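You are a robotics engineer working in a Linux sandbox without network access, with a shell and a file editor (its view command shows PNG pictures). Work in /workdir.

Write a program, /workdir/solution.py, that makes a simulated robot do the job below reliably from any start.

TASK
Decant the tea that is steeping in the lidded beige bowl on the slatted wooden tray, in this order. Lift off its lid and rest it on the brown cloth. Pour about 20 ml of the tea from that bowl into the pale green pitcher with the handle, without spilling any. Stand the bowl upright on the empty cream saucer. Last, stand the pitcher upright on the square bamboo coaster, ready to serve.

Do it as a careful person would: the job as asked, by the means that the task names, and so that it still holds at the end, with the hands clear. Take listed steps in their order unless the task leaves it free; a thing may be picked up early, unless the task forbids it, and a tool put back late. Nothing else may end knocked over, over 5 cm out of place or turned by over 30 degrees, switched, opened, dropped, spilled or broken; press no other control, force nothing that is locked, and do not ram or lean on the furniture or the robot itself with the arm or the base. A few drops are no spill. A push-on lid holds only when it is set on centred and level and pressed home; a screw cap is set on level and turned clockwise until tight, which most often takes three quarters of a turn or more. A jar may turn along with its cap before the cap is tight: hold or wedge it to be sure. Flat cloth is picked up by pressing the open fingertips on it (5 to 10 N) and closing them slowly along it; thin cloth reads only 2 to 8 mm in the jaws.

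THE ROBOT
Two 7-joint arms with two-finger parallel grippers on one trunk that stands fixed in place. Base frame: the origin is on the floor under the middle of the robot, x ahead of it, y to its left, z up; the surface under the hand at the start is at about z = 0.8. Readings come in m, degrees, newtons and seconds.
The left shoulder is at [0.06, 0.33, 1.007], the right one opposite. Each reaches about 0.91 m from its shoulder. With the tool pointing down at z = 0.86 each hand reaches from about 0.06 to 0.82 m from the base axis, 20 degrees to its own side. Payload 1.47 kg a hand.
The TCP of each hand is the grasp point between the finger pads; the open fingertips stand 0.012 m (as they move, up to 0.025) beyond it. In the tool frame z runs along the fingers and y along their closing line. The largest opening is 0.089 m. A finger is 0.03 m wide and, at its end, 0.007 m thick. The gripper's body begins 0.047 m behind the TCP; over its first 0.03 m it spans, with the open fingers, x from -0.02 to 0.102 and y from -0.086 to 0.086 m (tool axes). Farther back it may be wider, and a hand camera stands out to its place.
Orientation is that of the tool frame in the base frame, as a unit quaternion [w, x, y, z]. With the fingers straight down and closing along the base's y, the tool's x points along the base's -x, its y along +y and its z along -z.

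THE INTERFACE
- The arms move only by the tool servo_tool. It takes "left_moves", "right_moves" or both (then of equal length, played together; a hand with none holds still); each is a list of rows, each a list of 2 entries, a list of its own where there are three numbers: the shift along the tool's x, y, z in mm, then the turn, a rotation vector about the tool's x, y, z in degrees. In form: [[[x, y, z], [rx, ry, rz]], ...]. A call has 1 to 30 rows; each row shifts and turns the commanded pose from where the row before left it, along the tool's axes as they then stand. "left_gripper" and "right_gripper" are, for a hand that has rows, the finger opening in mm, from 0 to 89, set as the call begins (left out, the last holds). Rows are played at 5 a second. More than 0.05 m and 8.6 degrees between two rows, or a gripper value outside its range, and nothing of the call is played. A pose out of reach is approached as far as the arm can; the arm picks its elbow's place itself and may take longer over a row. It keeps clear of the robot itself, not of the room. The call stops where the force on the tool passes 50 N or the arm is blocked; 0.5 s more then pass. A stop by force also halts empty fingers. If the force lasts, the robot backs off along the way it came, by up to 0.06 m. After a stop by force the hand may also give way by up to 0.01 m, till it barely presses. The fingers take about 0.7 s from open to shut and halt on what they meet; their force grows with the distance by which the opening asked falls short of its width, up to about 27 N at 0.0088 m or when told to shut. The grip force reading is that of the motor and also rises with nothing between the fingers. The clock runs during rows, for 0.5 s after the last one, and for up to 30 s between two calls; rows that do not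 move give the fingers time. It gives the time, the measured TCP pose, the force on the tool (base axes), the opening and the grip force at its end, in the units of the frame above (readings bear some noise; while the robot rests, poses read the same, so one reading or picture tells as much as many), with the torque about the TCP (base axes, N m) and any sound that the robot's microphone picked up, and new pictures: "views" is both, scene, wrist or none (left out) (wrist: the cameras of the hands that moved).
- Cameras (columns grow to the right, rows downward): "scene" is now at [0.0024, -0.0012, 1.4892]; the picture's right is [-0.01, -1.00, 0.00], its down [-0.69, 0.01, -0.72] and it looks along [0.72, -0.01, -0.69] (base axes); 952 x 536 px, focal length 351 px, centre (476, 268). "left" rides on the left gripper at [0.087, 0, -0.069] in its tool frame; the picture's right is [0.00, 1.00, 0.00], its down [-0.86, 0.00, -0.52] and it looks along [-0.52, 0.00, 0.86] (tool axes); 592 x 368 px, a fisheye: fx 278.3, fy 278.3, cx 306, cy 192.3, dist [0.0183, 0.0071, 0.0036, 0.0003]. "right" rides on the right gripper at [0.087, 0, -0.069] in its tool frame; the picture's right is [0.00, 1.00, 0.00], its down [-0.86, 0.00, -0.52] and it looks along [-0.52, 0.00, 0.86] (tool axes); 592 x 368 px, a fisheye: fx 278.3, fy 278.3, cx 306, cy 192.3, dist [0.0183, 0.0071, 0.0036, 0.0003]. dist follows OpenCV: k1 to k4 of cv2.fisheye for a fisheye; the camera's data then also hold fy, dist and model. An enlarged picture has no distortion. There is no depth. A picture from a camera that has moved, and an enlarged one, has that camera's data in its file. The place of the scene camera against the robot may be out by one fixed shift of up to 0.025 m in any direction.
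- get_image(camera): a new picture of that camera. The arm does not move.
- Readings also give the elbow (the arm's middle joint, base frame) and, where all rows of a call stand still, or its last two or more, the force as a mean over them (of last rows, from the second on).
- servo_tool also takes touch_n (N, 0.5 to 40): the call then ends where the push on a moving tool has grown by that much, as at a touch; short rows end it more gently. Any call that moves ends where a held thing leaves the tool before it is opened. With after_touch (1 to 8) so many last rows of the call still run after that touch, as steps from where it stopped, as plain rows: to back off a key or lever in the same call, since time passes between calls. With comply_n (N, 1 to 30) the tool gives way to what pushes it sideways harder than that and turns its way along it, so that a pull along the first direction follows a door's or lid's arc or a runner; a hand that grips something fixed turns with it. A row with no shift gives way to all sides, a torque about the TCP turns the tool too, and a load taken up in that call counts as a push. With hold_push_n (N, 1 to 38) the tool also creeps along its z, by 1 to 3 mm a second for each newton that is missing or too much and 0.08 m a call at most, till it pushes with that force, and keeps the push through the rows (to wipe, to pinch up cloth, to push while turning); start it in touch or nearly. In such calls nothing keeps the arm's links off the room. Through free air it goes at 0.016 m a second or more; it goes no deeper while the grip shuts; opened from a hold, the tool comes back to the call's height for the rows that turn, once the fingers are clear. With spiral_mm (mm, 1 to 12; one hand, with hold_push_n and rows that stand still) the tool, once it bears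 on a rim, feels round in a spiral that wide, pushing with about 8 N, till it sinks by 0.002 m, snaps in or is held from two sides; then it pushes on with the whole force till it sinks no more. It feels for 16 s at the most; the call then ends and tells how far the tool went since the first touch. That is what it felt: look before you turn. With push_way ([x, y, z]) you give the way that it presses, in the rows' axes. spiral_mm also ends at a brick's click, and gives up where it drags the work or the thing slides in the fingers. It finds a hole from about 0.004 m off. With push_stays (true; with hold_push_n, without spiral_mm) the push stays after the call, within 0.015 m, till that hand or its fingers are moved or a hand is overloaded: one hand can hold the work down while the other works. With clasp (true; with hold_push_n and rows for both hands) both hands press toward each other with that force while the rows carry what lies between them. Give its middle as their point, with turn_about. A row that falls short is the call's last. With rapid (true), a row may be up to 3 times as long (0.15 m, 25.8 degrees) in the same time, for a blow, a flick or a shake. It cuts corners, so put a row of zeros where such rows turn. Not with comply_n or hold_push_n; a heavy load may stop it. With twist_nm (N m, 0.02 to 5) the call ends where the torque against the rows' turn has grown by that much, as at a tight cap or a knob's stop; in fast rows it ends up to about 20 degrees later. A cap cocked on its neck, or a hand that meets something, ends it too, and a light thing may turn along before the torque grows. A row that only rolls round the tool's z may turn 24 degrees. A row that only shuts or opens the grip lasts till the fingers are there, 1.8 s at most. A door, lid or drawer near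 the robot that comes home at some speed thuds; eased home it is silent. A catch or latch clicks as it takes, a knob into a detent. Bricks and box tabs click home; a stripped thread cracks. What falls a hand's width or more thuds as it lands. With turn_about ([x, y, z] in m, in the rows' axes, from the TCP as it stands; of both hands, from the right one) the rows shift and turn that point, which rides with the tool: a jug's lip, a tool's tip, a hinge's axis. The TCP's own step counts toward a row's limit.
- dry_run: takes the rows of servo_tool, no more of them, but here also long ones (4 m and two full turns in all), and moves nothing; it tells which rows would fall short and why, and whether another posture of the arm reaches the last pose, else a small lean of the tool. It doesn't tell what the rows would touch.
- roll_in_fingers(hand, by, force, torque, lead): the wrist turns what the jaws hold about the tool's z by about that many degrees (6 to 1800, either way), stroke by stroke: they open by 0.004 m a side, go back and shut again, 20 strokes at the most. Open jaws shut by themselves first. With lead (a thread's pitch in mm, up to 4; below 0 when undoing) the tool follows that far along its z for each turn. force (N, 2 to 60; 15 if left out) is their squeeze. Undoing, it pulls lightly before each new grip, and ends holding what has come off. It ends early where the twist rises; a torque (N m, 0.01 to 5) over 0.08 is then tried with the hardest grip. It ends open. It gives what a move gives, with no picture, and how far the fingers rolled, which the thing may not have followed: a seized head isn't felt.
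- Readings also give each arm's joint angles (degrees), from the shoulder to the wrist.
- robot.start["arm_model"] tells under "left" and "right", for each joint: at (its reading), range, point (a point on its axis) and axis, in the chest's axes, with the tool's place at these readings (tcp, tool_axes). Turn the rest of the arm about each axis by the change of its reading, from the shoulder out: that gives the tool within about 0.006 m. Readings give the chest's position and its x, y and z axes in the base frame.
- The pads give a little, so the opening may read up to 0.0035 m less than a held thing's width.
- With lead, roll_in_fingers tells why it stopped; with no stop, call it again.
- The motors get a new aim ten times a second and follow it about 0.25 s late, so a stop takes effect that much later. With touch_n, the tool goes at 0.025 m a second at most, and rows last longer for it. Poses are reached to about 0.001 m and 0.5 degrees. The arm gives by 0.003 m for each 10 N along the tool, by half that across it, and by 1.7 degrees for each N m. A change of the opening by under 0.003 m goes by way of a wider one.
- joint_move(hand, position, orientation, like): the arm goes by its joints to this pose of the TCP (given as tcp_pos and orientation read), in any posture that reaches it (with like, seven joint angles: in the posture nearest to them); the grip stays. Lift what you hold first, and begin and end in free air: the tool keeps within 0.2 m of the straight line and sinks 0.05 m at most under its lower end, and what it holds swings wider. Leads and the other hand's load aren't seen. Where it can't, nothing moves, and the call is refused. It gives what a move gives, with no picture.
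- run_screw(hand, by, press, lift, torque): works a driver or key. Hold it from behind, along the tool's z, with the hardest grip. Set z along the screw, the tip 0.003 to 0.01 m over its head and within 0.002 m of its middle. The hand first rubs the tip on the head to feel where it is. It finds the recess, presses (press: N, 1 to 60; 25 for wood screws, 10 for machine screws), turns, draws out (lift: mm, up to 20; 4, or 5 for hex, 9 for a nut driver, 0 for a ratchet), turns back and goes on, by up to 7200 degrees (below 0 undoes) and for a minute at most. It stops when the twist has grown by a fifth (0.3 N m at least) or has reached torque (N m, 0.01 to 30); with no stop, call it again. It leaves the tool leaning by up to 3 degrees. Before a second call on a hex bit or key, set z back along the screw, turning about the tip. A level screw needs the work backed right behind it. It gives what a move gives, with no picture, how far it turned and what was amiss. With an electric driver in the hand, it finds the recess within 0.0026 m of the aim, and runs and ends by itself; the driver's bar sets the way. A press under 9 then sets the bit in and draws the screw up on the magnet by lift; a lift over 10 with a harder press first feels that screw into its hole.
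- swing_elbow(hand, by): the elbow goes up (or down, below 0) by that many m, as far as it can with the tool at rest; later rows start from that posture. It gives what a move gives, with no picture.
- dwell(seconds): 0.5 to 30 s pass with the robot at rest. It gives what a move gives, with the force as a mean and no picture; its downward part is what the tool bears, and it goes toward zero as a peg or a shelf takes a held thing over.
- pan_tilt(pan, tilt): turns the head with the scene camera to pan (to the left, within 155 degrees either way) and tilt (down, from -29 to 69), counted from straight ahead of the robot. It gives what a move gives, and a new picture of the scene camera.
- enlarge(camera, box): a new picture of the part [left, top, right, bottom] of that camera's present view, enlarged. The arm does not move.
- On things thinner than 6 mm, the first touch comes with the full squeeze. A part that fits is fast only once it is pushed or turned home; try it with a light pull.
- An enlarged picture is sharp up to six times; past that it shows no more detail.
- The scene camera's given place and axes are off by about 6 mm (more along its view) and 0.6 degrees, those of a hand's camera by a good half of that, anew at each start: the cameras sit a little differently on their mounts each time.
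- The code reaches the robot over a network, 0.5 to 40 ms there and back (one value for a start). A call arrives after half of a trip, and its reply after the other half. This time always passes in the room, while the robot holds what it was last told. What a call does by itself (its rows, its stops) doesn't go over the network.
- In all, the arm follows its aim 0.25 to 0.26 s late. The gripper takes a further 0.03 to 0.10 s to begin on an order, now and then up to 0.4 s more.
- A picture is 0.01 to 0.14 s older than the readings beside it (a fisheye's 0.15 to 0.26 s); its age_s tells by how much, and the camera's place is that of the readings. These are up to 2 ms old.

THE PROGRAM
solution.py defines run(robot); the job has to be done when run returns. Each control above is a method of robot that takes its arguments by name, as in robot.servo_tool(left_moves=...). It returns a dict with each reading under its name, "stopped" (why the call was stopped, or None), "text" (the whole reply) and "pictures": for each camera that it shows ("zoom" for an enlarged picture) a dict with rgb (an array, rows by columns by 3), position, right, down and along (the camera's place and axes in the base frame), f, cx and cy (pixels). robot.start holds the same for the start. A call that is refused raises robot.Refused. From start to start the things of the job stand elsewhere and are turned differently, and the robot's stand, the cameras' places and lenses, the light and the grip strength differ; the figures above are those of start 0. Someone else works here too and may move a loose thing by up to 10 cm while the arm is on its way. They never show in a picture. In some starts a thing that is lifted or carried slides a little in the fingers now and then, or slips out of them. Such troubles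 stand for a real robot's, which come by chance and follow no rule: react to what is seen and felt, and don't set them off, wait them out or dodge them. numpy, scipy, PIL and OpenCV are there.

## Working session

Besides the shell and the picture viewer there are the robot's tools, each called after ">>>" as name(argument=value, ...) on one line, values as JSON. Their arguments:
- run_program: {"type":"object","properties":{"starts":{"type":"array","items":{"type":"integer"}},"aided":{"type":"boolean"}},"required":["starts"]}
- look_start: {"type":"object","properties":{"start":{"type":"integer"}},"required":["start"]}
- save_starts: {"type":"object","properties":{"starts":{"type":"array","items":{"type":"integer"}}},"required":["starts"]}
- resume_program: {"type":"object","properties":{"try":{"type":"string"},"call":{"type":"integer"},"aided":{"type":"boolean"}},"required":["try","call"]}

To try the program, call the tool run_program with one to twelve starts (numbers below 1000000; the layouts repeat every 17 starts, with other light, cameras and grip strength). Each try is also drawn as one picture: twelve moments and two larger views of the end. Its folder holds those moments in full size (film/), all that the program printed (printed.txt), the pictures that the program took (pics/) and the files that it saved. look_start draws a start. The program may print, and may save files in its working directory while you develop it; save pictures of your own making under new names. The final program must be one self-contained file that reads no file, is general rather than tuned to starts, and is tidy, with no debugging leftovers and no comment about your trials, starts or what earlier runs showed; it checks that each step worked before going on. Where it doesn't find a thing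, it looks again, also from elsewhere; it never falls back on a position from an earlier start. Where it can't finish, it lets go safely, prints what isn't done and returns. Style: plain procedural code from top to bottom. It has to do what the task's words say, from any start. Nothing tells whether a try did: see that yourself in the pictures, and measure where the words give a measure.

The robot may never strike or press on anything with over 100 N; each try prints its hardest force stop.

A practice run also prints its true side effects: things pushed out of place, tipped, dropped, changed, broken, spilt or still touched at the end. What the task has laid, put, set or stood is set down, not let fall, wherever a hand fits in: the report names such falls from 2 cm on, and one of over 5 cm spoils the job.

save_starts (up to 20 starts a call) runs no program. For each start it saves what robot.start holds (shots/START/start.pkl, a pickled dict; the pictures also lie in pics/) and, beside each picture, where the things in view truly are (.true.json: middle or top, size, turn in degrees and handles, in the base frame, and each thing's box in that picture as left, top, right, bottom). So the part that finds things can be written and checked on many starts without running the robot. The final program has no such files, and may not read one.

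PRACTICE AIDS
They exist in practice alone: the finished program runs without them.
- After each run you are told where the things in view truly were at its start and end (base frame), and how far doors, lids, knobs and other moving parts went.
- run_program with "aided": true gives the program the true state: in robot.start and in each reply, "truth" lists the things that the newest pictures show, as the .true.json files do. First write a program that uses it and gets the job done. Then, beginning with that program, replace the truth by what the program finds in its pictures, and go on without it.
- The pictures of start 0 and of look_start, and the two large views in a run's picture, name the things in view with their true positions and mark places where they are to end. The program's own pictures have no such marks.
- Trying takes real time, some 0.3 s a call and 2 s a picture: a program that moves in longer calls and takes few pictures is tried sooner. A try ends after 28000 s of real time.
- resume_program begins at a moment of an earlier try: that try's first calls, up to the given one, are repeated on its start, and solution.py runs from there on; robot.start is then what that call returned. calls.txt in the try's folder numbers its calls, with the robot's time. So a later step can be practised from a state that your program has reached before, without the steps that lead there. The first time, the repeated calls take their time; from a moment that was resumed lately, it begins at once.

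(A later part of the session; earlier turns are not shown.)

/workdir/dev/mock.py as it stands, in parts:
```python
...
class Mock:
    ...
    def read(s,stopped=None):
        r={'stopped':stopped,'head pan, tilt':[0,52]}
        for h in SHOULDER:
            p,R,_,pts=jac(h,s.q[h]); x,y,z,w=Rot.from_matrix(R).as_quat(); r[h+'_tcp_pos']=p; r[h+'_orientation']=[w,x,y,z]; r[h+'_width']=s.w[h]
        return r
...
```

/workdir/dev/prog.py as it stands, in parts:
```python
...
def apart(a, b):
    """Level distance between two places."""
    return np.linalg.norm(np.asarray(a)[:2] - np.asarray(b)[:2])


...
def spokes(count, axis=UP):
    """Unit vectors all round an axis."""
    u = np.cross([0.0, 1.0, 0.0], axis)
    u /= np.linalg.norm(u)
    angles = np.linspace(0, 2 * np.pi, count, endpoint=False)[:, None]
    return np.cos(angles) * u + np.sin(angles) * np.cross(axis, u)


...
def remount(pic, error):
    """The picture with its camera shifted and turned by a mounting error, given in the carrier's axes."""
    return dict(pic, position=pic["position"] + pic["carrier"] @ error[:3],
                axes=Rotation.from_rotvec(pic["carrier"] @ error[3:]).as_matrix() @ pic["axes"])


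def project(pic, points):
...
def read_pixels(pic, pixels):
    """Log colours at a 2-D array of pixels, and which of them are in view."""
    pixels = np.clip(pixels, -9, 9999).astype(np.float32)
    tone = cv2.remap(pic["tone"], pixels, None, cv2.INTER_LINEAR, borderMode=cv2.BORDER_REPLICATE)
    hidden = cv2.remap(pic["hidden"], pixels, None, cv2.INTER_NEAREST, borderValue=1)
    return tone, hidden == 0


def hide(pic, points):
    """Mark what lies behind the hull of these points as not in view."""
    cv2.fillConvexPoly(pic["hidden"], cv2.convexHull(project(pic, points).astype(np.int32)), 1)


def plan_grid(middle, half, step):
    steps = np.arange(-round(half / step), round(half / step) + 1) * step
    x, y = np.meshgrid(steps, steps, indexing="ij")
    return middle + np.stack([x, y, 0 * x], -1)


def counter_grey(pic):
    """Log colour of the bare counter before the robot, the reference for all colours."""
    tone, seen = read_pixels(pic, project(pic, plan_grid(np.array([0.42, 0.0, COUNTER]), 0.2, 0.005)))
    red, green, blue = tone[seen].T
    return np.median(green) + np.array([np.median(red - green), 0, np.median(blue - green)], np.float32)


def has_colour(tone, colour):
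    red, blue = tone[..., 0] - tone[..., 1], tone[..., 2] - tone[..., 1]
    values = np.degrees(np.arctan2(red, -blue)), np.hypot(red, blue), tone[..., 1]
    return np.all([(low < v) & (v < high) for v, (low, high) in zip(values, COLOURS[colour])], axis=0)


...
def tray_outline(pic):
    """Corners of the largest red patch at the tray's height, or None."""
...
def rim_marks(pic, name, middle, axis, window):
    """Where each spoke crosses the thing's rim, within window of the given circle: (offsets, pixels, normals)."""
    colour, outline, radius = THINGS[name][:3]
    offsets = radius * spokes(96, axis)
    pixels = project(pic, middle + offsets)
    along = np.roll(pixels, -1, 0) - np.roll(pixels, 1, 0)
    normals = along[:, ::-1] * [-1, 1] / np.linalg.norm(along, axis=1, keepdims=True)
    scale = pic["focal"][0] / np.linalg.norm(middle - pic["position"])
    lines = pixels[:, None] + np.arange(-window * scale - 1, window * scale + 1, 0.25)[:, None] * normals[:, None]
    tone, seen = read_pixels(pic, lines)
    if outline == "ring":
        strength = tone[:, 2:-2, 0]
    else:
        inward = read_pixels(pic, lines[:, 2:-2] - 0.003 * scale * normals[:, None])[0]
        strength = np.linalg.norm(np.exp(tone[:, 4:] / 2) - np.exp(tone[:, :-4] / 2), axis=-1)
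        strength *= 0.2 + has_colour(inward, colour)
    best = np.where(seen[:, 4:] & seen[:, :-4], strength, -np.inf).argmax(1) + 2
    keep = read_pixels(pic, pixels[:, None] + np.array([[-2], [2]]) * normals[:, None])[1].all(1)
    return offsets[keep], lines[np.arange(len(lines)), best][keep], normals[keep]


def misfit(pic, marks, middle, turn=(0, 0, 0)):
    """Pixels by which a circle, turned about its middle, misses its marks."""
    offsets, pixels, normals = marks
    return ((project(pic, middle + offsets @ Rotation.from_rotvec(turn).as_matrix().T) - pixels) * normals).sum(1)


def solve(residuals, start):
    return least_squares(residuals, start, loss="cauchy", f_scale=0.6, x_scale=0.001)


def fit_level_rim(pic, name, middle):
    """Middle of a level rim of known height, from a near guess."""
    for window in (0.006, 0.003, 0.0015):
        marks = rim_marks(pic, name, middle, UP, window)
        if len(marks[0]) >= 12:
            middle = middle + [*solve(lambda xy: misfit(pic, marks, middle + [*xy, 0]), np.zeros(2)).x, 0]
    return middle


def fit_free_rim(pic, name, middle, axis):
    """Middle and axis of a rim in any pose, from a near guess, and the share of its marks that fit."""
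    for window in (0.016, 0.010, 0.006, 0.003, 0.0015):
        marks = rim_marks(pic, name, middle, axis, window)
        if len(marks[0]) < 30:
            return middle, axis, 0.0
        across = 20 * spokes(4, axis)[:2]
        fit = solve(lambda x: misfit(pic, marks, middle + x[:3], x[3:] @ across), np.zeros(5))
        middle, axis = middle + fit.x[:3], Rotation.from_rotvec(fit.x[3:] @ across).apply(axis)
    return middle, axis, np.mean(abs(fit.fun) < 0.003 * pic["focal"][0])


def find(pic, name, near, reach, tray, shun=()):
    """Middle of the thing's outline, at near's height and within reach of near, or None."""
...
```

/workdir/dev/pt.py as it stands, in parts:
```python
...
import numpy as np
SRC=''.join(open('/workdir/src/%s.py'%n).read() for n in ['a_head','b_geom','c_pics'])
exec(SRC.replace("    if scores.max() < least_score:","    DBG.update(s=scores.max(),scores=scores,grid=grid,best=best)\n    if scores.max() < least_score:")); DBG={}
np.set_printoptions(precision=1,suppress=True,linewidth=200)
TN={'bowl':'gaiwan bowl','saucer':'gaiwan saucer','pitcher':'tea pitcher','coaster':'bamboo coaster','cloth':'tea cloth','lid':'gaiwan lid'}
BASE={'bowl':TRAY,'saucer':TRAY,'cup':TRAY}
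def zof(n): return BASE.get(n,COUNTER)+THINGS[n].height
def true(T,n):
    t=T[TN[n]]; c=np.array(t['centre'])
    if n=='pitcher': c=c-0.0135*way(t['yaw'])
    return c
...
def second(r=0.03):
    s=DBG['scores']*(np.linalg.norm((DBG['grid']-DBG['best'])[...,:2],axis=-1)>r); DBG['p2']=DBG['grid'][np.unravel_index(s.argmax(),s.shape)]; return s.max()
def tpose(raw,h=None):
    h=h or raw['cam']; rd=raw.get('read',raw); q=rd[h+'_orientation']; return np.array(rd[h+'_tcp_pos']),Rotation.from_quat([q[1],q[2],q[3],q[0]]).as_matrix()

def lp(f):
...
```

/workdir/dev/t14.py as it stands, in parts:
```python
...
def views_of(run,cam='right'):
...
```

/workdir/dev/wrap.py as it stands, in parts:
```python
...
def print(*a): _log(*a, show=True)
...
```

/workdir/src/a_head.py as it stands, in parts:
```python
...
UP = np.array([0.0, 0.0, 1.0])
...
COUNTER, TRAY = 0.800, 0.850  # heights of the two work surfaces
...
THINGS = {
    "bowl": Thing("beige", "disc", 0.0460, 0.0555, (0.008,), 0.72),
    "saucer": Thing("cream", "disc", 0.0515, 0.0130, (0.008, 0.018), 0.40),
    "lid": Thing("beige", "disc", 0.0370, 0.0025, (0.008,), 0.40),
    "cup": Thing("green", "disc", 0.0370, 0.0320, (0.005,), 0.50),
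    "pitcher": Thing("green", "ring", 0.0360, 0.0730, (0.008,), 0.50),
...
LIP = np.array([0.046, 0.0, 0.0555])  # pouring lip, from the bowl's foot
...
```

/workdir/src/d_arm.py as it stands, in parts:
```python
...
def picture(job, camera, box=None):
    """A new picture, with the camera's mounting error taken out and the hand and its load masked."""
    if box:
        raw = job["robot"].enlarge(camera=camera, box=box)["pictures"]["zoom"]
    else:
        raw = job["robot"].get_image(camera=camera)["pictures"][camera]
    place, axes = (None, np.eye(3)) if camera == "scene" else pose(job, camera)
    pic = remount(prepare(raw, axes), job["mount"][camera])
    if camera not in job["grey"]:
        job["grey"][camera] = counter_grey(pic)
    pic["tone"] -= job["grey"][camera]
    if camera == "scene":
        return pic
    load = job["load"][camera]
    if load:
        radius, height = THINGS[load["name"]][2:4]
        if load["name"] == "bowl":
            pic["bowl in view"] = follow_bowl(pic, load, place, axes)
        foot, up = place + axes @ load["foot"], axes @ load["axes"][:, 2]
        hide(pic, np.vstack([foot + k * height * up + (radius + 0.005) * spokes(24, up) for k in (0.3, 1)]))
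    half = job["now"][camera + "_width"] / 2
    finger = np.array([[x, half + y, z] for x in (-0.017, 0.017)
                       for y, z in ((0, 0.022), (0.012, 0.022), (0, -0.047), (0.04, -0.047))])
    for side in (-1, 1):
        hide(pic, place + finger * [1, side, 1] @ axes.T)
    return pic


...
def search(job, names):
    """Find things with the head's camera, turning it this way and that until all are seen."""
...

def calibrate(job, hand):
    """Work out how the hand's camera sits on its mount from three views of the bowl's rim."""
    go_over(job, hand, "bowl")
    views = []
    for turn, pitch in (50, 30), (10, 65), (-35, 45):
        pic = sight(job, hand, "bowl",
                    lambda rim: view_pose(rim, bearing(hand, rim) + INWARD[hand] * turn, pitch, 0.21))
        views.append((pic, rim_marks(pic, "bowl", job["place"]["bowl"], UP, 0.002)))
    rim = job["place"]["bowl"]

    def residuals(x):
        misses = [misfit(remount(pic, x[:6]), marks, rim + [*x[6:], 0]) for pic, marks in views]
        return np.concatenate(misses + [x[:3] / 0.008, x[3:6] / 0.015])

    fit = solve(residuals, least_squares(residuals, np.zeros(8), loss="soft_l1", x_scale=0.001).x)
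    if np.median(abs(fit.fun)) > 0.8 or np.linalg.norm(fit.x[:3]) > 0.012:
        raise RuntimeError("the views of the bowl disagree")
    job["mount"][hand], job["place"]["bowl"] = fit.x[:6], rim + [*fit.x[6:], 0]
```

```bash
cd /workdir && nproc && cat > dev/reg.py <<'E'
# re-run logged finds with lightness offsets: reg.py 'glob' [names]
exec(open('/workdir/dev/pt.py').read())
import re,multiprocessing as mp,collections
cv2.setNumThreads(1)
def jobs():
    for run in sorted(glob.glob('/workdir/runs/'+sys.argv[1])):
        L=open(run+'/log.txt').read().split('\n'); f=None
        for l in L:
            if '= let_go' in l and run[-2:] in('46','52'): break
            m=re.search(r'picture (\d+) (\S+) (\w+)',l)
            if m: f=glob.glob('%s/%02d_*.pkl'%(run,int(m.group(1))))[0]; wh=m.group(2)
            m=re.search(r'find (\w+) ',l)
            if m and m.group(1)!='cup' and (len(sys.argv)<3 or m.group(1) in sys.argv[2:]): yield f,m.group(1),wh
def work(a):
    f,n,wh=a; pic,z=lp(f); job=z['job']; cam=z['cam']
    if TN[n] not in z['truth']: return None
    if cam!='scene' and job['load'][cam]:
        ld=job['load'][cam]; p,R=tpose(z); r,h=THINGS[ld['name']][2:4]; ft=p+R@ld['foot']; up=R@ld['axes'][:,2]
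        hide(pic,np.vstack([ft+k*h*up+(r+.005)*spokes(24,up) for k in (.3,1)]))
    if cam=='scene' and cam not in job['grey']: pic['tone']-=counter_grey(pic)
    if 'expose' in globals(): expose(pic)
    tray=job['tray'] if job['tray'] is not None else tray_outline(pic)
    t=true(z['truth'],n); t[2]=job['place'][n][2] if n in job['place'] else zof(n); out=[]
    for dl in (-.45,0,.45):
        q=dict(pic,tone=pic['tone']+np.float32(dl))
        p=find(q,n,np.array([.5,0,t[2]]),.7,tray) if cam=='scene' else find(q,n,t+[.004,.003,0],.13,tray)
        e=apart(DBG['best'] if p is None else p,t)
        out.append((DBG['s'],second(.05),e*1000))
    return f,n,wh,cam,out
if __name__=='__main__':
    R=[r for r in mp.Pool(4).map(work,list(jobs())) if r]; G=collections.defaultdict(list)
    for f,n,wh,cam,out in R: G[n,wh.split('/')[0],cam].append((f,out))
    for k,v in sorted(G.items()):
        a=np.array([o for _,o in v])
        print('%-32s'%' '.join(k),'%3d'%len(v),' | '.join('min %.2f med %.2f 2nd %.2f err %4.1f'%(a[:,i,0].min(),np.median(a[:,i,0]),a[:,i,1].max(),a[:,i,2].max()) for i in range(3)),v[a[:,1,0].argmin()][0].split('runs/')[1][:15])
E
time python3 dev/reg.py '02[01]*'
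```

```text
2
bowl look_round right             83 min 0.64 med 0.93 2nd 0.77 err 11.3 | min 0.94 med 0.97 2nd 0.81 err  6.1 | min 0.94 med 0.96 2nd 0.86 err  9.4 020_start37/05_
bowl look_round scene             18 min 0.98 med 0.99 2nd 0.60 err 44.1 | min 0.98 med 0.99 2nd 0.66 err 44.1 | min 0.95 med 0.99 2nd 0.64 err 44.4 020_start38/03_
bowl pour_tea right               34 min 0.86 med 0.93 2nd 0.51 err  3.4 | min 0.89 med 0.93 2nd 0.65 err  3.4 | min 0.59 med 0.89 2nd 0.65 err 11.7 020_start43/13_
bowl rest_lid left                 7 min 0.94 med 0.95 2nd 0.80 err  1.5 | min 0.95 med 0.96 2nd 0.82 err  1.5 | min 0.45 med 0.86 2nd 0.73 err  7.1 021_start47/12_
bowl rest_lid right               16 min 0.70 med 0.81 2nd 0.53 err  7.3 | min 0.94 med 0.96 2nd 0.58 err  4.9 | min 0.95 med 0.96 2nd 0.58 err  4.8 021_start49/09_
bowl stand_bowl right             24 min 0.57 med 0.96 2nd 0.49 err 26.3 | min 0.57 med 0.98 2nd 0.54 err 26.3 | min 0.47 med 0.84 2nd 0.50 err 26.0 020_start43/23_
bowl stand_bowl scene             12 min 0.58 med 0.63 2nd 0.58 err 143.1 | min 0.58 med 0.65 2nd 0.63 err 143.1 | min 0.52 med 0.64 2nd 0.63 err 51.9 020_start43/35_
cloth look_round scene            18 min 0.26 med 0.83 2nd 0.51 err 43.0 | min 0.87 med 0.89 2nd 0.54 err 43.0 | min 0.11 med 0.12 2nd 0.16 err 567.6 020_start39/03_
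cloth rest_lid left                7 min 0.91 med 0.91 2nd 0.55 err  1.0 | min 0.15 med 0.21 2nd 0.48 err 112.0 | min 0.00 med 0.00 2nd 0.00 err 351.4 021_start47/24_
cloth rest_lid right              16 min 0.00 med 0.00 2nd 0.55 err 351.4 | min 0.89 med 0.90 2nd 0.57 err  7.8 | min 0.00 med 0.26 2nd 0.56 err 351.4 020_start42/09_
cloth rest_lid scene               6 min 0.49 med 0.50 2nd 0.35 err 24.0 | min 0.82 med 0.83 2nd 0.49 err 20.0 | min 0.11 med 0.11 2nd 0.11 err 419.7 021_start47/23_
coaster look_round scene          18 min 0.61 med 0.84 2nd 0.47 err 31.2 | min 0.68 med 0.87 2nd 0.54 err 31.9 | min 0.65 med 0.86 2nd 0.57 err 31.9 021_start52/03_
coaster stand_pitcher right       23 min 0.18 med 0.54 2nd 0.30 err  8.1 | min 0.47 med 0.77 2nd 0.38 err  8.5 | min 0.47 med 0.77 2nd 0.38 err  8.5 021_start43/27_
coaster stand_pitcher scene       12 min 0.16 med 0.38 2nd 0.34 err 635.1 | min 0.48 med 0.51 2nd 0.47 err 27.5 | min 0.49 med 0.53 2nd 0.52 err 631.0 021_start43/44_
lid rest_lid left                  1 min 0.58 med 0.58 2nd 0.18 err  0.7 | min 0.58 med 0.58 2nd 0.16 err  0.7 | min 0.03 med 0.03 2nd 0.02 err 40.3 021_start47/29_
lid rest_lid right                16 min 0.59 med 0.61 2nd 0.21 err  1.5 | min 0.59 med 0.61 2nd 0.21 err  1.5 | min 0.35 med 0.60 2nd 0.21 err  5.0 020_start43/11_
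pitcher look_round scene          18 min 0.71 med 0.80 2nd 0.29 err 26.6 | min 0.71 med 0.80 2nd 0.29 err 26.6 | min 0.71 med 0.80 2nd 0.29 err 26.6 020_start39/03_
pitcher pour_tea right            44 min 0.70 med 0.93 2nd 0.50 err  7.8 | min 0.70 med 0.94 2nd 0.50 err  7.8 | min 0.70 med 0.94 2nd 0.50 err  7.8 021_start49/23_
pitcher stand_pitcher right       49 min 0.53 med 0.75 2nd 0.22 err  2.8 | min 0.57 med 0.78 2nd 0.22 err  2.8 | min 0.57 med 0.78 2nd 0.22 err  2.8 020_start37/28_
saucer look_round scene           19 min 0.00 med 0.00 2nd 0.00 err 1232.1 | min 0.31 med 0.62 2nd 0.24 err 47.5 | min 0.46 med 0.72 2nd 0.42 err 54.5 021_start46/03_
saucer pour_tea right             17 min 0.00 med 0.23 2nd 0.08 err 289.2 | min 0.81 med 0.82 2nd 0.17 err 11.4 | min 0.81 med 0.82 2nd 0.31 err 11.4 021_start45/11_
saucer stand_bowl right           17 min 0.00 med 0.03 2nd 0.09 err 289.2 | min 0.86 med 1.00 2nd 0.34 err  8.0 | min 0.86 med 1.00 2nd 0.39 err  8.0 020_start41/23_
real	4m52.376s
user	9m2.684s
sys	0m3.281s
```

```bash
cd /workdir && cat > dev/t16.py <<'E'
exec(open('/workdir/dev/pt.py').read())
import re,collections
np.set_printoptions(precision=2)
G=collections.defaultdict(list)
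for run in sorted(glob.glob('/workdir/runs/021*')):
    L=open(run+'/log.txt').read().split('\n')
    for i,l in enumerate(L[:-1]):
        if '= let_go' in l and run[-2:] in('46','52'): break
        m=re.search(r'picture (\d+) (\S+) (\w+)',l)
        if m: f=glob.glob('%s/%02d_*.pkl'%(run,int(m.group(1))))[0]; wh=m.group(2)
        m=re.search(r'find (\w+) ',l)
        if m and m.group(1)!='cup':
            n=m.group(1); pic,z=lp(f); cam=z['cam']
            if cam not in z['job']['grey']: pic['tone']-=counter_grey(pic)
            tone,seen=read_pixels(pic,project(pic,plan_grid(np.array([.45,0,COUNTER]),.4,.005)))
            ok=seen&(np.hypot(tone[...,0]-tone[...,1],tone[...,2]-tone[...,1])<.1)&(abs(tone[...,1])<.8)
            e=np.median(tone[ok][:,1]) if ok.any() else np.nan
            t=true(z['truth'],n); t[2]=zof(n); r=THINGS[n].size-.008 if n!='pitcher' else .028
            tn,sn=read_pixels(pic,project(pic,(t+r*spokes(48))[None])); 
            if sn.sum()<10: continue
            G[n,wh.split('/')[0],cam].append((ok.sum(),e,*np.percentile(tn[sn][:,1],[15,85])))
for k,v in sorted(G.items()):
    a=np.array(v); print('%-30s'%' '.join(k),len(v),'cnt',int(a[:,0].min()),'exp %.2f %.2f'%(a[:,1].min(),a[:,1].max()),'raw %.2f..%.2f  %.2f..%.2f'%(a[:,2].min(),a[:,2].max(),a[:,3].min(),a[:,3].max()),' norm %.2f..%.2f  %.2f..%.2f'%((a[:,2]-a[:,1]).min(),(a[:,2]-a[:,1]).max(),(a[:,3]-a[:,1]).min(),(a[:,3]-a[:,1]).max()))
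E
time python3 dev/t16.py
```

```text
bowl look_round right          47 cnt 1196 exp -0.25 0.20 raw -0.85..-0.20  -0.57..0.19  norm -0.73..-0.29  -0.41..0.12
bowl look_round scene          10 cnt 16368 exp -0.03 -0.01 raw -0.70..0.01  0.09..0.52  norm -0.68..0.04  0.12..0.55
bowl pour_tea right            18 cnt 4334 exp -0.23 0.19 raw -0.87..-0.11  -0.12..0.27  norm -0.65..-0.19  -0.02..0.12
bowl rest_lid left             7 cnt 2087 exp 0.35 0.43 raw -0.34..0.03  -0.04..0.37  norm -0.75..-0.38  -0.45..-0.05
bowl rest_lid right            8 cnt 1632 exp -0.08 0.12 raw -0.82..-0.51  -0.51..-0.07  norm -0.78..-0.53  -0.48..0.01
bowl stand_bowl right          14 cnt 4346 exp -0.23 0.18 raw -2.10..-0.15  -0.23..0.19  norm -2.27..-0.19  -0.20..0.04
cloth look_round scene         10 cnt 16368 exp -0.03 -0.01 raw -0.11..-0.03  -0.05..0.02  norm -0.08..-0.01  -0.02..0.03
cloth rest_lid left            7 cnt 8386 exp 0.33 0.41 raw 0.26..0.34  0.35..0.42  norm -0.07..-0.06  0.01..0.01
cloth rest_lid right           8 cnt 4917 exp -0.28 0.07 raw -0.37..-0.03  -0.27..0.09  norm -0.13..-0.06  0.01..0.02
cloth rest_lid scene           6 cnt 16230 exp -0.04 -0.04 raw -0.12..-0.11  -0.03..-0.03  norm -0.08..-0.07  0.01..0.01
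coaster look_round scene       10 cnt 16368 exp -0.03 -0.01 raw -0.12..-0.00  0.09..0.24  norm -0.10..0.01  0.10..0.25
coaster stand_pitcher right    15 cnt 241 exp -0.19 0.12 raw -0.28..-0.05  0.23..0.57  norm -0.23..-0.07  0.17..0.44
coaster stand_pitcher scene    12 cnt 13901 exp -0.09 0.06 raw -0.61..-0.23  -0.00..0.22  norm -0.52..-0.28  0.01..0.18
lid rest_lid left              1 cnt 5997 exp 0.41 0.41 raw 0.28..0.28  0.54..0.54  norm -0.13..-0.13  0.13..0.13
lid rest_lid right             8 cnt 4113 exp -0.32 0.09 raw -0.44..-0.07  -0.19..0.22  norm -0.22..-0.11  0.12..0.15
pitcher look_round scene       10 cnt 16368 exp -0.03 -0.01 raw -0.38..-0.16  0.27..0.50  norm -0.36..-0.14  0.28..0.53
pitcher pour_tea right         27 cnt 3564 exp -0.16 0.19 raw -0.36..0.16  0.12..0.69  norm -0.31..0.06  0.18..0.73
pitcher stand_pitcher right    28 cnt 793 exp -0.21 0.15 raw -0.65..-0.07  -0.01..0.47  norm -0.59..-0.16  -0.03..0.47
saucer look_round scene        11 cnt 15236 exp -0.09 -0.01 raw -0.65..-0.15  0.43..0.56  norm -0.62..-0.13  0.46..0.58
saucer pour_tea right          9 cnt 4334 exp -0.11 0.12 raw -0.77..0.38  0.49..0.75  norm -0.80..0.32  0.58..0.64
saucer stand_bowl right        9 cnt 2423 exp -0.08 0.12 raw -0.08..0.59  0.50..0.68  norm -0.13..0.53  0.55..0.63
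real	0m11.255s
user	0m10.929s
sys	0m0.490s
```

```bash
cd /workdir && cp -r src dev/src_021 && cat > dev/sub.py <<'E'
def sub(f,a,b):
    p='/workdir/src/%s.py'%f; s=open(p).read(); assert s.count(a)==1,(f,s.count(a),a); open(p,'w').write(s.replace(a,b))
def between(f,a,z,b):
    p='/workdir/src/%s.py'%f; s=open(p).read(); i=s.index(a); j=len(s) if z is None else s.index(z,i); open(p,'w').write(s[:i]+b+s[j:])
E
cat > /tmp/e.py <<'E'
exec(open('/workdir/dev/sub.py').read())
between('c_pics','def fit_level_rim','def fit_free_rim','''def fit_level_rim(pic, name, middle, free=np.eye(2, 3)):
    """Middle of a level rim, from a near guess that may be off along the free directions."""
    for window in (0.006, 0.003, 0.0015):
        marks = rim_marks(pic, name, middle, UP, window)
        if len(marks[0]) >= 12:
            middle = middle + solve(lambda x: misfit(pic, marks, middle + x @ free), np.zeros(len(free))).x @ free
    return middle


''')
sub('c_pics','''def has_colour(tone''','''def exposure(pic):
    """How much lighter than the reference the bare counter shows in this picture."""
    tone, seen = read_pixels(pic, project(pic, plan_grid(np.array([0.45, 0.0, COUNTER]), 0.4, 0.005)))
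    bare = seen & has_colour(tone, "grey")
    return np.median(tone[bare][:, 1]) if bare.sum() > 200 else 0.0


def has_colour(tone''')
sub('d_arm','''    pic["tone"] -= job["grey"][camera]
''','''    pic["tone"] -= job["grey"][camera]
    pic["tone"] -= exposure(pic)
''')
E
python3 /tmp/e.py
cat > dev/t17.py <<'E'
import sys; sys.argv=['x']; exec(open('/workdir/dev/t14.py').read().split("if __name__")[0])
A=np.array([[0,1,0],[-.854,0,-.52],[-.52,0,.854]])
def cal(views,rim):
    def residuals(x):
        misses=[x[:3]/.003,x[3:6]/.007]
        for pic,seen in views:
            moved=remount(pic,x[:6]); r=rim+[*x[6:],0]
            misses+=[(project(moved,r)-project(pic,seen))/.5,[(np.linalg.norm(r-moved['position'])-np.linalg.norm(seen-pic['position']))/.001]]
        return np.concatenate(misses)
    return least_squares(residuals,np.zeros(8),x_scale=.001)
for run in sorted(glob.glob('/workdir/runs/02[01]*')):
    V=views_of(run); t=V[0][2]
    W=[(p,fit_level_rim(p,'bowl',find(p,'bowl',t,.03,z['job']['tray']),np.eye(3))) for p,m,t,sh,z in V]
    n=sum('look_round' in f for f in glob.glob(run+'/0*.pkl'))
    k=len(V)-3 if run[-2:] not in('52',) else 5
    for w in (W[:k],W):
        f=cal(w,t)
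        print(run[-11:],len(w),'shift',A@f.x[:3]*1000,'rot',A@f.x[3:6]*57.3,'bowl',f.x[6:8]*1000,'max res %.1f'%abs(f.fun[6:]).max(), 'dist res',f.fun[8::3].round(1)[:8])
E
python3 dev/t17.py
```

```text
020_start36 5 shift [-0.71  3.47 -0.43] rot [-0.05  0.13 -0.01] bowl [-0.    0.73] max res 1.0 dist res [-0.4 -0.3  1.   0.1 -0.4]
020_start36 8 shift [-1.45  3.6  -0.58] rot [-0.    0.33  0.25] bowl [0.2  0.59] max res 1.4 dist res [-0.1 -0.1  1.1  0.3 -0.1  0.   0.4 -0.1]
020_start37 5 shift [ 1.19 -0.77 -2.73] rot [ 0.33 -0.26  0.17] bowl [0.11 0.11] max res 3.3 dist res [ 1.3 -3.2  0.3  0.9  1. ]
020_start37 8 shift [ 0.55 -0.32 -2.44] rot [ 0.44 -0.12  0.31] bowl [0.27 0.07] max res 3.5 dist res [ 1.1 -3.5  0.   0.6  0.7  0.8  1.1  0. ]
020_start38 4 shift [ 3.02 -1.46  3.67] rot [0.3  0.03 0.07] bowl [-0.37  0.63] max res 2.3 dist res [-2.3  0.6  1.3  0.6]
020_start38 7 shift [ 1.99 -1.9   4.  ] rot [0.22 0.31 0.05] bowl [0.02 0.57] max res 2.6 dist res [-2.6  0.4  0.9  0.3  0.7  1.4  0.3]
020_start39 4 shift [ 2.36 -0.79  5.52] rot [ 0.24 -0.14 -0.  ] bowl [-0.3   0.17] max res 2.5 dist res [-2.5  0.7  1.7  0.5]
020_start39 7 shift [ 1.6  -1.17  5.83] rot [0.16 0.13 0.34] bowl [-0.03 -0.08] max res 2.8 dist res [-2.8  0.3  1.3  0.3  1.3  1.4 -0. ]
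020_start41 5 shift [ 0.07 -1.66 -1.5 ] rot [ 0.43 -0.16  0.07] bowl [-0.03  0.25] max res 3.0 dist res [ 0.6 -3.   0.9  1.4  0.3]
020_start41 8 shift [-0.43 -2.17 -1.33] rot [ 0.35 -0.    0.14] bowl [0.3  0.05] max res 3.1 dist res [ 0.5 -3.1  0.8  1.2  0.2  0.9  0.9  0.1]
020_start42 4 shift [ 1.05 -0.68 -3.28] rot [ 0.2  -0.23 -0.02] bowl [ 0.29 -0.93] max res 3.2 dist res [-3.2  0.5  1.5  0.8]
020_start42 7 shift [ 0.24 -0.66 -3.01] rot [ 0.22 -0.03 -0.04] bowl [ 0.53 -0.9 ] max res 3.4 dist res [-3.4  0.3  1.2  0.6  0.7  0.8  0. ]
020_start43 5 shift [3.17 1.01 0.65] rot [-0.14 -0.29  0.05] bowl [ 0.41 -1.  ] max res 4.8 dist res [ 1.5 -4.8  0.6  1.   1.5]
020_start43 8 shift [2.27 1.19 0.93] rot [-0.09 -0.06  0.1 ] bowl [ 0.62 -1.  ] max res 5.0 dist res [ 1.2 -5.   0.3  0.7  1.3  0.3  1.5  0.4]
020_start44 4 shift [-0.57 -1.2   0.13] rot [ 0.26 -0.05  0.02] bowl [-0.08  0.48] max res 0.7 dist res [-0.7 -0.5  0.5  0.7]
020_start44 7 shift [-0.15 -0.76 -0.02] rot [ 0.4  -0.13 -0.19] bowl [0.17 0.43] max res 1.7 dist res [-0.5 -0.3  0.6  0.9  1.   0.2 -0.5]
021_start43 5 shift [2.47 1.33 0.58] rot [-0.13 -0.25  0.12] bowl [ 0.2 -0.7] max res 5.0 dist res [ 1.8 -5.   1.   1.1  1. ]
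021_start43 8 shift [2.3  1.14 0.89] rot [-0.16 -0.14  0.24] bowl [ 0.55 -1.01] max res 5.3 dist res [ 1.4 -5.3  0.6  0.8  0.9  1.1  1.6  0.8]
021_start45 4 shift [0.75 2.73 1.97] rot [ 0.15 -0.5  -0.2 ] bowl [-0.12  0.1 ] max res 3.6 dist res [-3.6  0.5  1.9  1.3]
021_start45 7 shift [-0.85  2.62  2.39] rot [ 0.17 -0.05 -0.02] bowl [0.3  0.01] max res 3.9 dist res [-3.9  0.1  1.5  1.   1.2  1.6  0.1]
021_start46 5 shift [ 4.15  1.54 -2.57] rot [ 0.25 -0.35 -0.12] bowl [-0.36 -0.11] max res 2.5 dist res [-2.5 -2.2  1.3  2.1  0.9]
021_start46 8 shift [ 3.45  1.78 -2.08] rot [ 0.33 -0.16 -0.26] bowl [-0.14 -0.11] max res 2.9 dist res [-2.9 -2.7  0.8  1.6  0.5  1.   1.6  0.4]
021_start47 4 shift [ 1.62  0.86 -1.  ] rot [ 0.05 -0.14  0.14] bowl [-1.14  0.73] max res 2.8 dist res [ 1.2 -2.8  0.5  1. ]
021_start47 7 shift [ 1.56  1.33 -0.84] rot [ 0.24  0.08 -0.1 ] bowl [-0.32  0.34] max res 3.0 dist res [ 1.2 -3.   0.3  0.8 -0.2  1.  -0.1]
021_start48 4 shift [1.02 0.92 7.8 ] rot [ 0.03 -0.09 -0.  ] bowl [-0.46  0.2 ] max res 1.1 dist res [ 0.3 -0.1  1.1 -0.3]
021_start48 7 shift [ 0.4  -0.    7.89] rot [-0.16  0.11  0.09] bowl [-0.03  0.02] max res 1.7 dist res [ 0.1 -0.2  0.9 -0.3  0.6  1.7 -0.4]
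021_start49 5 shift [-3.13 -1.    3.35] rot [ 0.4  -0.42  0.09] bowl [-0.01  0.59] max res 3.8 dist res [ 1.2 -3.8  1.3  1.1  0.9]
021_start49 8 shift [-3.94 -1.69  3.66] rot [ 0.27 -0.15  0.17] bowl [0.31 0.36] max res 4.2 dist res [ 1.  -4.2  1.   0.8  0.7  0.8  0.8  0.8]
021_start50 5 shift [1.84 1.55 5.69] rot [-0.02 -0.5   0.13] bowl [-0.09 -0.08] max res 3.2 dist res [ 1.3  0.4 -0.3 -0.2 -0.3]
021_start50 8 shift [1.73 1.18 5.47] rot [-0.08 -0.42 -0.15] bowl [ 0.2  -0.09] max res 3.4 dist res [ 1.5  0.6 -0.1 -0.  -0.1  0.1  0.4 -0.4]
021_start51 4 shift [ 0.73  1.67 -0.73] rot [ 0.18 -0.32 -0.11] bowl [0.08 0.25] max res 4.6 dist res [-4.6  1.   1.6  1.7]
021_start51 7 shift [ 0.54  1.86 -0.44] rot [ 0.26 -0.25 -0.35] bowl [0.44 0.2 ] max res 4.8 dist res [-4.8  0.8  1.3  1.5  1.1  1.   0.4]
021_start52 5 shift [0.15 4.7  9.81] rot [-0.34  0.01  0.03] bowl [-0.08  0.8 ] max res 0.9 dist res [ 0.9  0.9  0.1  0.2 -0.9]
021_start52 20 shift [ 0.19  5.04 10.  ] rot [-0.28  0.05  0.04] bowl [-0.03  0.55] max res 1.1 dist res [ 0.7  0.7 -0.1 -0.  -1.   0.5  0.6 -0.4]
021_start53 5 shift [-1.69  0.97  3.52] rot [ 0.01 -0.17  0.01] bowl [-0.28  0.54] max res 0.8 dist res [ 0.5  0.3 -0.5  0.4 -0.1]
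021_start53 8 shift [-3.25  1.02  3.47] rot [0.09 0.2  0.31] bowl [0.05 0.53] max res 1.3 dist res [ 0.6  0.4 -0.3  0.4  0.   0.2  0.9 -0.8]
```

```bash
cd /workdir && cat > dev/t13.py <<'E'
exec(open('/workdir/dev/pt.py').read())
import re
ims=[]
for run,ns in (('021_start43',(4,5,6)),('021_start51',(4,5,6))):
    for n in ns:
        pic,z=lp(glob.glob('/workdir/runs/%s/%02d_*.pkl'%(run,n))[0])
        p=find(pic,'bowl',z['job']['place']['bowl'],0.13,z['job']['tray'])
        p=fit_level_rim(pic,'bowl',p,np.eye(3))
        off,px,nr=rim_marks(pic,'bowl',p,UP,0.002)
        c=project(pic,p); S=4
        x0,y0=int(c[0])-68,int(c[1])-64
        im=cv2.resize(z['rgb'][y0:y0+128,x0:x0+136,::-1],None,fx=S,fy=S,interpolation=cv2.INTER_CUBIC).copy()
        for q in px: cv2.circle(im,tuple(np.round((q-[x0,y0]+.5)*S-.5).astype(int)),1,(0,0,255),-1)
        for q in project(pic,p+off): cv2.circle(im,tuple(np.round((q-[x0,y0]+.5)*S-.5).astype(int)),1,(255,0,0),-1)
        ims.append(im)
        print(run,n,p*1000,pic['position']*1000,tpose(z)[0]*1000, z.get('age_s'),c)
cv2.imwrite('/workdir/dev/m.png',np.vstack([np.hstack(ims[:3]),np.hstack(ims[3:])]))
E
python3 dev/t13.py
```

```text
021_start43 4 [ 725.7 -224.6  907.7] [ 711.2 -237.3 1156.5] [ 674.8 -242.3 1051.9] 0.239 [293.9 178.2]
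021_start43 5 [ 726.  -226.4  901.4] [ 722.6 -224.8 1156.6] [ 686.1 -230.5 1052. ] 0.215 [308.1 192.7]
021_start43 6 [ 723.3 -225.   907.6] [ 673.7 -311.3 1088.7] [ 682.1 -297.3  979. ] 0.228 [302.9 191.1]
021_start51 4 [ 675.1 -178.3  900.5] [ 663.2 -168.7 1154.6] [ 627.9 -178.7 1050.5] 0.235 [318.  187.3]
021_start51 5 [ 674.8 -176.1  906.1] [ 631.  -267.2 1089.1] [ 637.7 -252.6  979.9] 0.218 [304.8 190.7]
021_start51 6 [ 675.5 -176.4  906.5] [ 696.  -167.3 1113.8] [ 650.9 -187.3 1014.4] 0.234 [306.5 192.7]
```

View /workdir/dev/m.png

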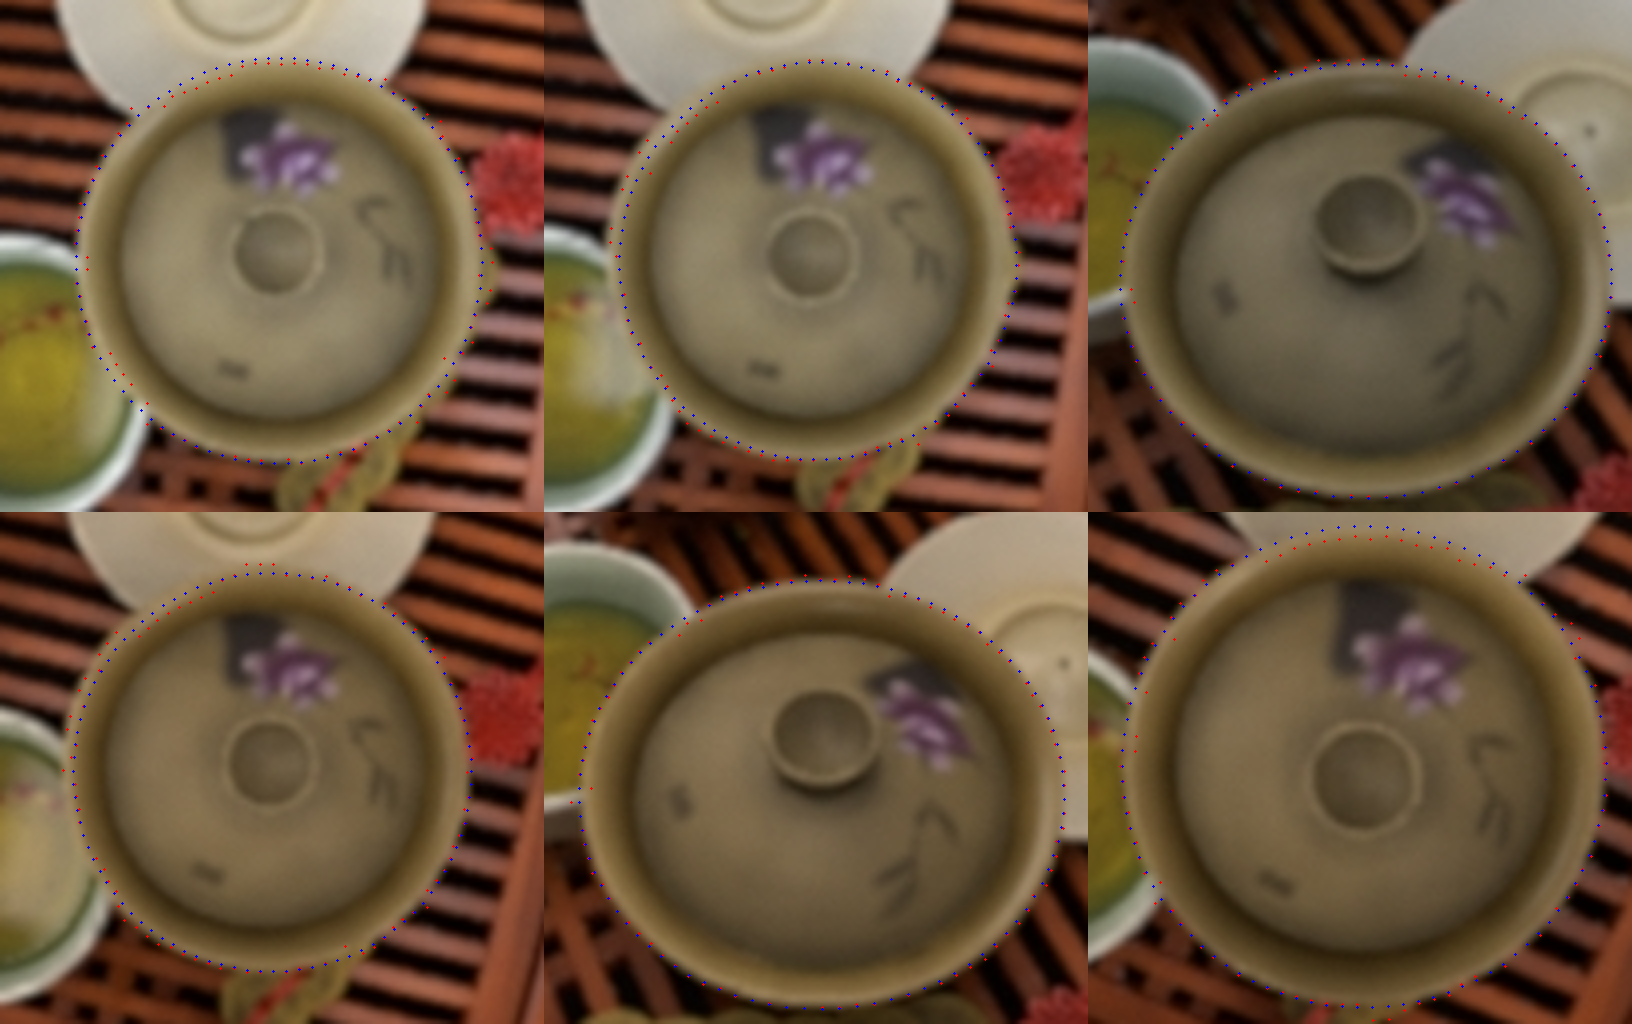

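```bash
cd /workdir && cat > dev/t18.py <<'E'
import sys; sys.argv=['x']; exec(open('/workdir/dev/t17.py').read().split("for run in")[0])
D=[]
for run in sorted(glob.glob('/workdir/runs/02[01]*')):
    V=views_of(run)[:8]; D.append([(p,find(p,'bowl',t,.03,z['job']['tray']),t) for p,m,t,sh,z in V])
for ex,fs in ((.5,.6),(1,.6),(1.5,.6),(2.2,.6),(.5,1.2),(1,1.2),(1.5,1.2)):
    exec(SRC.replace('4:] / 2)','4:] * %f)'%ex).replace(':-4] / 2)',':-4] * %f)'%ex).replace('f_scale=0.6','f_scale=%f'%fs))
    dr=[];lr=[];sh=[];be=[];med=[]
    for V in D:
        W=[(p,fit_level_rim(p,'bowl',m,np.eye(3))) for p,m,t in V]
        med+=[np.median(abs(misfit(p,rim_marks(p,'bowl',m,UP,.002),m))) for p,m in W]
        f=cal(W,V[0][2]); r=f.fun[6:].reshape(-1,3); dr+=list(r[:,2]); lr+=list(r[:,:2].ravel()*.5); sh.append([*A@f.x[:3]*1000,*A@f.x[3:6]*57.3]); be.append(f.x[6:8]*1000)
    print(ex,fs,'dist rms %.2f max %.1f'%(np.std(dr),np.abs(dr).max()),'lat px rms %.2f max %.2f'%(np.std(lr),np.abs(lr).max()),'mean mount',np.mean(sh,0),'bowl',np.mean(be,0),np.std(be,0),'med %.2f'%np.mean(med))
E
python3 dev/t18.py
```

```text
0.5 0.6 dist rms 1.38 max 5.3 lat px rms 0.45 max 1.70 mean mount [ 0.38  0.65  1.88  0.13 -0.02  0.05] bowl [0.19 0.04] [0.25 0.52] med 0.49
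1 0.6 dist rms 0.79 max 4.5 lat px rms 0.34 max 1.70 mean mount [0.13 0.36 1.57 0.06 0.04 0.08] bowl [0.26 0.21] [0.25 0.52] med 0.35
1.5 0.6 dist rms 0.52 max 3.7 lat px rms 0.31 max 1.79 mean mount [0.01 0.3  1.17 0.04 0.05 0.09] bowl [0.26 0.31] [0.25 0.51] med 0.30
2.2 0.6 dist rms 0.35 max 1.0 lat px rms 0.29 max 1.77 mean mount [-0.09  0.29  0.73  0.03  0.07  0.1 ] bowl [0.25 0.4 ] [0.24 0.48] med 0.27
0.5 1.2 dist rms 1.30 max 4.4 lat px rms 0.45 max 2.51 mean mount [ 0.43  0.77  1.45  0.16 -0.07 -0.02] bowl [0.05 0.03] [0.23 0.51] med 0.56
1 1.2 dist rms 0.80 max 3.8 lat px rms 0.35 max 1.93 mean mount [ 0.17  0.51  1.2   0.1  -0.    0.03] bowl [0.14 0.2 ] [0.25 0.51] med 0.40
1.5 1.2 dist rms 0.59 max 2.9 lat px rms 0.32 max 1.95 mean mount [0.01 0.38 0.9  0.06 0.02 0.05] bowl [0.16 0.3 ] [0.25 0.5 ] med 0.35
```

```bash
cd /workdir && cat > dev/t19.py <<'E'
exec(open('/workdir/dev/pt.py').read())
import re,collections
np.set_printoptions(precision=2)
F=[];H=[]
for run in sorted(glob.glob('/workdir/runs/02[01]*')):
    if run[-2:] in('46','52') or run[-11:]=='020_start43': continue
    L=open(run+'/log.txt').read().split('\n')
    for i,l in enumerate(L[:-1]):
        m=re.search(r'picture (\d+) (\S+) (\w+)',l)
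        if m: f=glob.glob('%s/%02d_*.pkl'%(run,int(m.group(1))))[0]; wh=m.group(2); cam=m.group(3)
        m=re.search(r'find (bowl|saucer|lid) \[',l)
        if m and cam!='scene' and 'look_round' not in wh and 'calibrate' not in wh: F.append((m.group(1),wh.split('/')[0],f))
        if 'follow' in l: H.append((wh.split('/')[-2],f))
def get(f):
    pic,z=lp(f); pic['tone']-=exposure(pic); return pic,z
V={'old':'0.5','lin':'2.2','mix':'(2.2 if window<.004 else .5)'}
NS={}
for k,ex in V.items():
    NS[k]={}; exec(SRC.replace('4:] / 2)','4:] * %s)'%ex).replace(':-4] / 2)',':-4] * %s)'%ex),NS[k])
G=collections.defaultdict(list)
for n,wh,f in F:
    pic,z=get(f); t=true(z['truth'],n); t[2]=z['job']['place'][n][2]
    ld=z['job']['load'][z['cam']]
    if ld:
        p,R=tpose(z); r,h=THINGS[ld['name']][2:4]; ft=p+R@ld['foot']; up=R@ld['axes'][:,2]
        hide(pic,np.vstack([ft+k*h*up+(r+.005)*spokes(24,up) for k in (.3,1)]))
    for k in V: G[n,wh,k].append((NS[k]['fit_level_rim'](pic,n,t+[.002,-.002,0])-t)[:2]*1000)
for k,v in sorted(G.items()): print(k,len(v),'mean',np.mean(v,0),'sd',np.std(v,0),'max',np.abs(v).max().round(1))
G=collections.defaultdict(list)
for wh,f in H:
    pic,z=get(f); ld=z['job']['load']['right']; p,R=tpose(z); up=R@ld['axes'][:,2]; rim=p+R@ld['foot']+LIP[2]*up; T=z['truth']['gaiwan bowl']
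    for k in V:
        m,a,s=NS[k]['fit_free_rim'](pic,'bowl',rim,up)
        G[wh,k].append((s,*((m-0.0275*a-T['centre'])@R*1000),np.degrees(np.arccos(a[2]))-T['tilt']))
for k,v in sorted(G.items()): v=np.array(v); print(k,len(v),'share min %.2f med %.2f'%(v[:,0].min(),np.median(v[:,0])),'mean',np.mean(v[:,1:],0),'sd',np.std(v[:,1:],0),'max',np.abs(v[:,1:]).max(0))
E
time python3 dev/t19.py
```

```text
('bowl', 'pour_tea', 'lin') 30 mean [-0.27  0.41] sd [0.52 0.59] max 1.8
('bowl', 'pour_tea', 'mix') 30 mean [-0.27  0.41] sd [0.52 0.58] max 1.8
('bowl', 'pour_tea', 'old') 30 mean [-0.49  0.04] sd [0.57 0.51] max 2.1
('bowl', 'rest_lid', 'lin') 17 mean [ 0.91 -0.47] sd [0.59 0.72] max 2.5
('bowl', 'rest_lid', 'mix') 17 mean [ 0.91 -0.49] sd [0.58 0.71] max 2.5
('bowl', 'rest_lid', 'old') 17 mean [ 0.63 -0.64] sd [0.64 0.73] max 2.6
('bowl', 'stand_bowl', 'lin') 15 mean [-0.25  0.89] sd [0.43 0.53] max 2.0
('bowl', 'stand_bowl', 'mix') 15 mean [-0.26  0.88] sd [0.44 0.54] max 2.0
('bowl', 'stand_bowl', 'old') 15 mean [-0.2   0.55] sd [0.4  0.52] max 1.6
('lid', 'rest_lid', 'lin') 15 mean [0.34 0.07] sd [0.54 0.6 ] max 1.5
('lid', 'rest_lid', 'mix') 15 mean [0.28 0.17] sd [0.47 0.66] max 1.4
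('lid', 'rest_lid', 'old') 15 mean [0.15 0.1 ] sd [0.56 0.54] max 1.2
('saucer', 'pour_tea', 'lin') 15 mean [-2.26  0.14] sd [0.64 1.11] max 3.6
('saucer', 'pour_tea', 'mix') 15 mean [-2.27  0.11] sd [0.64 1.11] max 3.6
('saucer', 'pour_tea', 'old') 15 mean [-1.4   0.52] sd [0.58 1.11] max 3.4
('saucer', 'stand_bowl', 'lin') 15 mean [-1.93 -1.57] sd [1.03 0.65] max 4.6
('saucer', 'stand_bowl', 'mix') 15 mean [-1.93 -1.58] sd [1.04 0.64] max 4.7
('saucer', 'stand_bowl', 'old') 15 mean [-1.69 -0.48] sd [0.97 0.67] max 4.3
('lift_bowl', 'lin') 15 share min 0.76 med 0.84 mean [-0.76 -0.49  1.66  0.74] sd [0.66 0.52 0.72 0.57] max [2.27 1.37 2.47 1.59]
('lift_bowl', 'mix') 15 share min 0.75 med 0.84 mean [-0.76 -0.49  1.68  0.7 ] sd [0.67 0.52 0.7  0.58] max [2.28 1.36 2.51 1.66]
('lift_bowl', 'old') 15 share min 0.64 med 0.79 mean [-0.48 -0.44  1.19  0.37] sd [0.64 0.51 0.64 0.67] max [1.81 1.36 1.85 1.36]
('measure_tea', 'lin') 33 share min 0.75 med 0.88 mean [-0.78 -0.43  1.58 -0.1 ] sd [0.71 0.68 0.86 0.69] max [1.8  1.72 3.21 1.76]
('measure_tea', 'mix') 33 share min 0.75 med 0.87 mean [-0.8  -0.42  1.54 -0.18] sd [0.7  0.69 0.82 0.66] max [1.81 1.77 2.87 1.75]
('measure_tea', 'old') 33 share min 0.71 med 0.89 mean [-0.7  -0.42  1.38 -0.27] sd [0.7  0.69 0.76 0.59] max [1.7  1.79 2.78 1.52]
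('set_down', 'lin') 15 share min 0.86 med 0.93 mean [-0.79 -0.52  1.54 -0.11] sd [0.6  0.72 0.76 0.39] max [2.34 1.64 2.39 0.93]
('set_down', 'mix') 15 share min 0.86 med 0.93 mean [-0.79 -0.53  1.55 -0.14] sd [0.6  0.72 0.75 0.4 ] max [2.33 1.63 2.34 0.94]
('set_down', 'old') 15 share min 0.81 med 0.93 mean [-0.56 -0.62  1.17 -0.31] sd [0.58 0.72 0.68 0.36] max [1.98 1.7  2.08 0.85]
('sight', 'lin') 54 share min 0.80 med 0.93 mean [-0.67 -0.34  1.85  0.28] sd [0.7  0.69 0.87 0.7 ] max [2.25 2.01 3.34 2.28]
('sight', 'mix') 54 share min 0.80 med 0.93 mean [-0.67 -0.34  1.86  0.26] sd [0.7  0.69 0.88 0.73] max [2.24 2.   3.41 2.25]
('sight', 'old') 54 share min 0.74 med 0.92 mean [-0.46 -0.37  1.67  0.31] sd [0.71 0.69 0.87 0.66] max [2.14 2.01 3.21 2.26]
('tip_bowl', 'lin') 54 share min 0.72 med 0.91 mean [-0.45 -0.48  1.6   0.32] sd [0.78 0.62 0.92 0.6 ] max [2.04 2.12 3.27 1.65]
('tip_bowl', 'mix') 54 share min 0.76 med 0.92 mean [-0.44 -0.47  1.59  0.35] sd [0.78 0.62 0.9  0.63] max [2.03 2.15 3.27 2.08]
('tip_bowl', 'old') 54 share min 0.77 med 0.90 mean [-0.38 -0.56  1.72 -0.05] sd [0.82 0.66 0.96 0.65] max [1.83 2.16 3.19 1.68]
real	1m30.747s
user	1m29.236s
sys	0m1.390s
```

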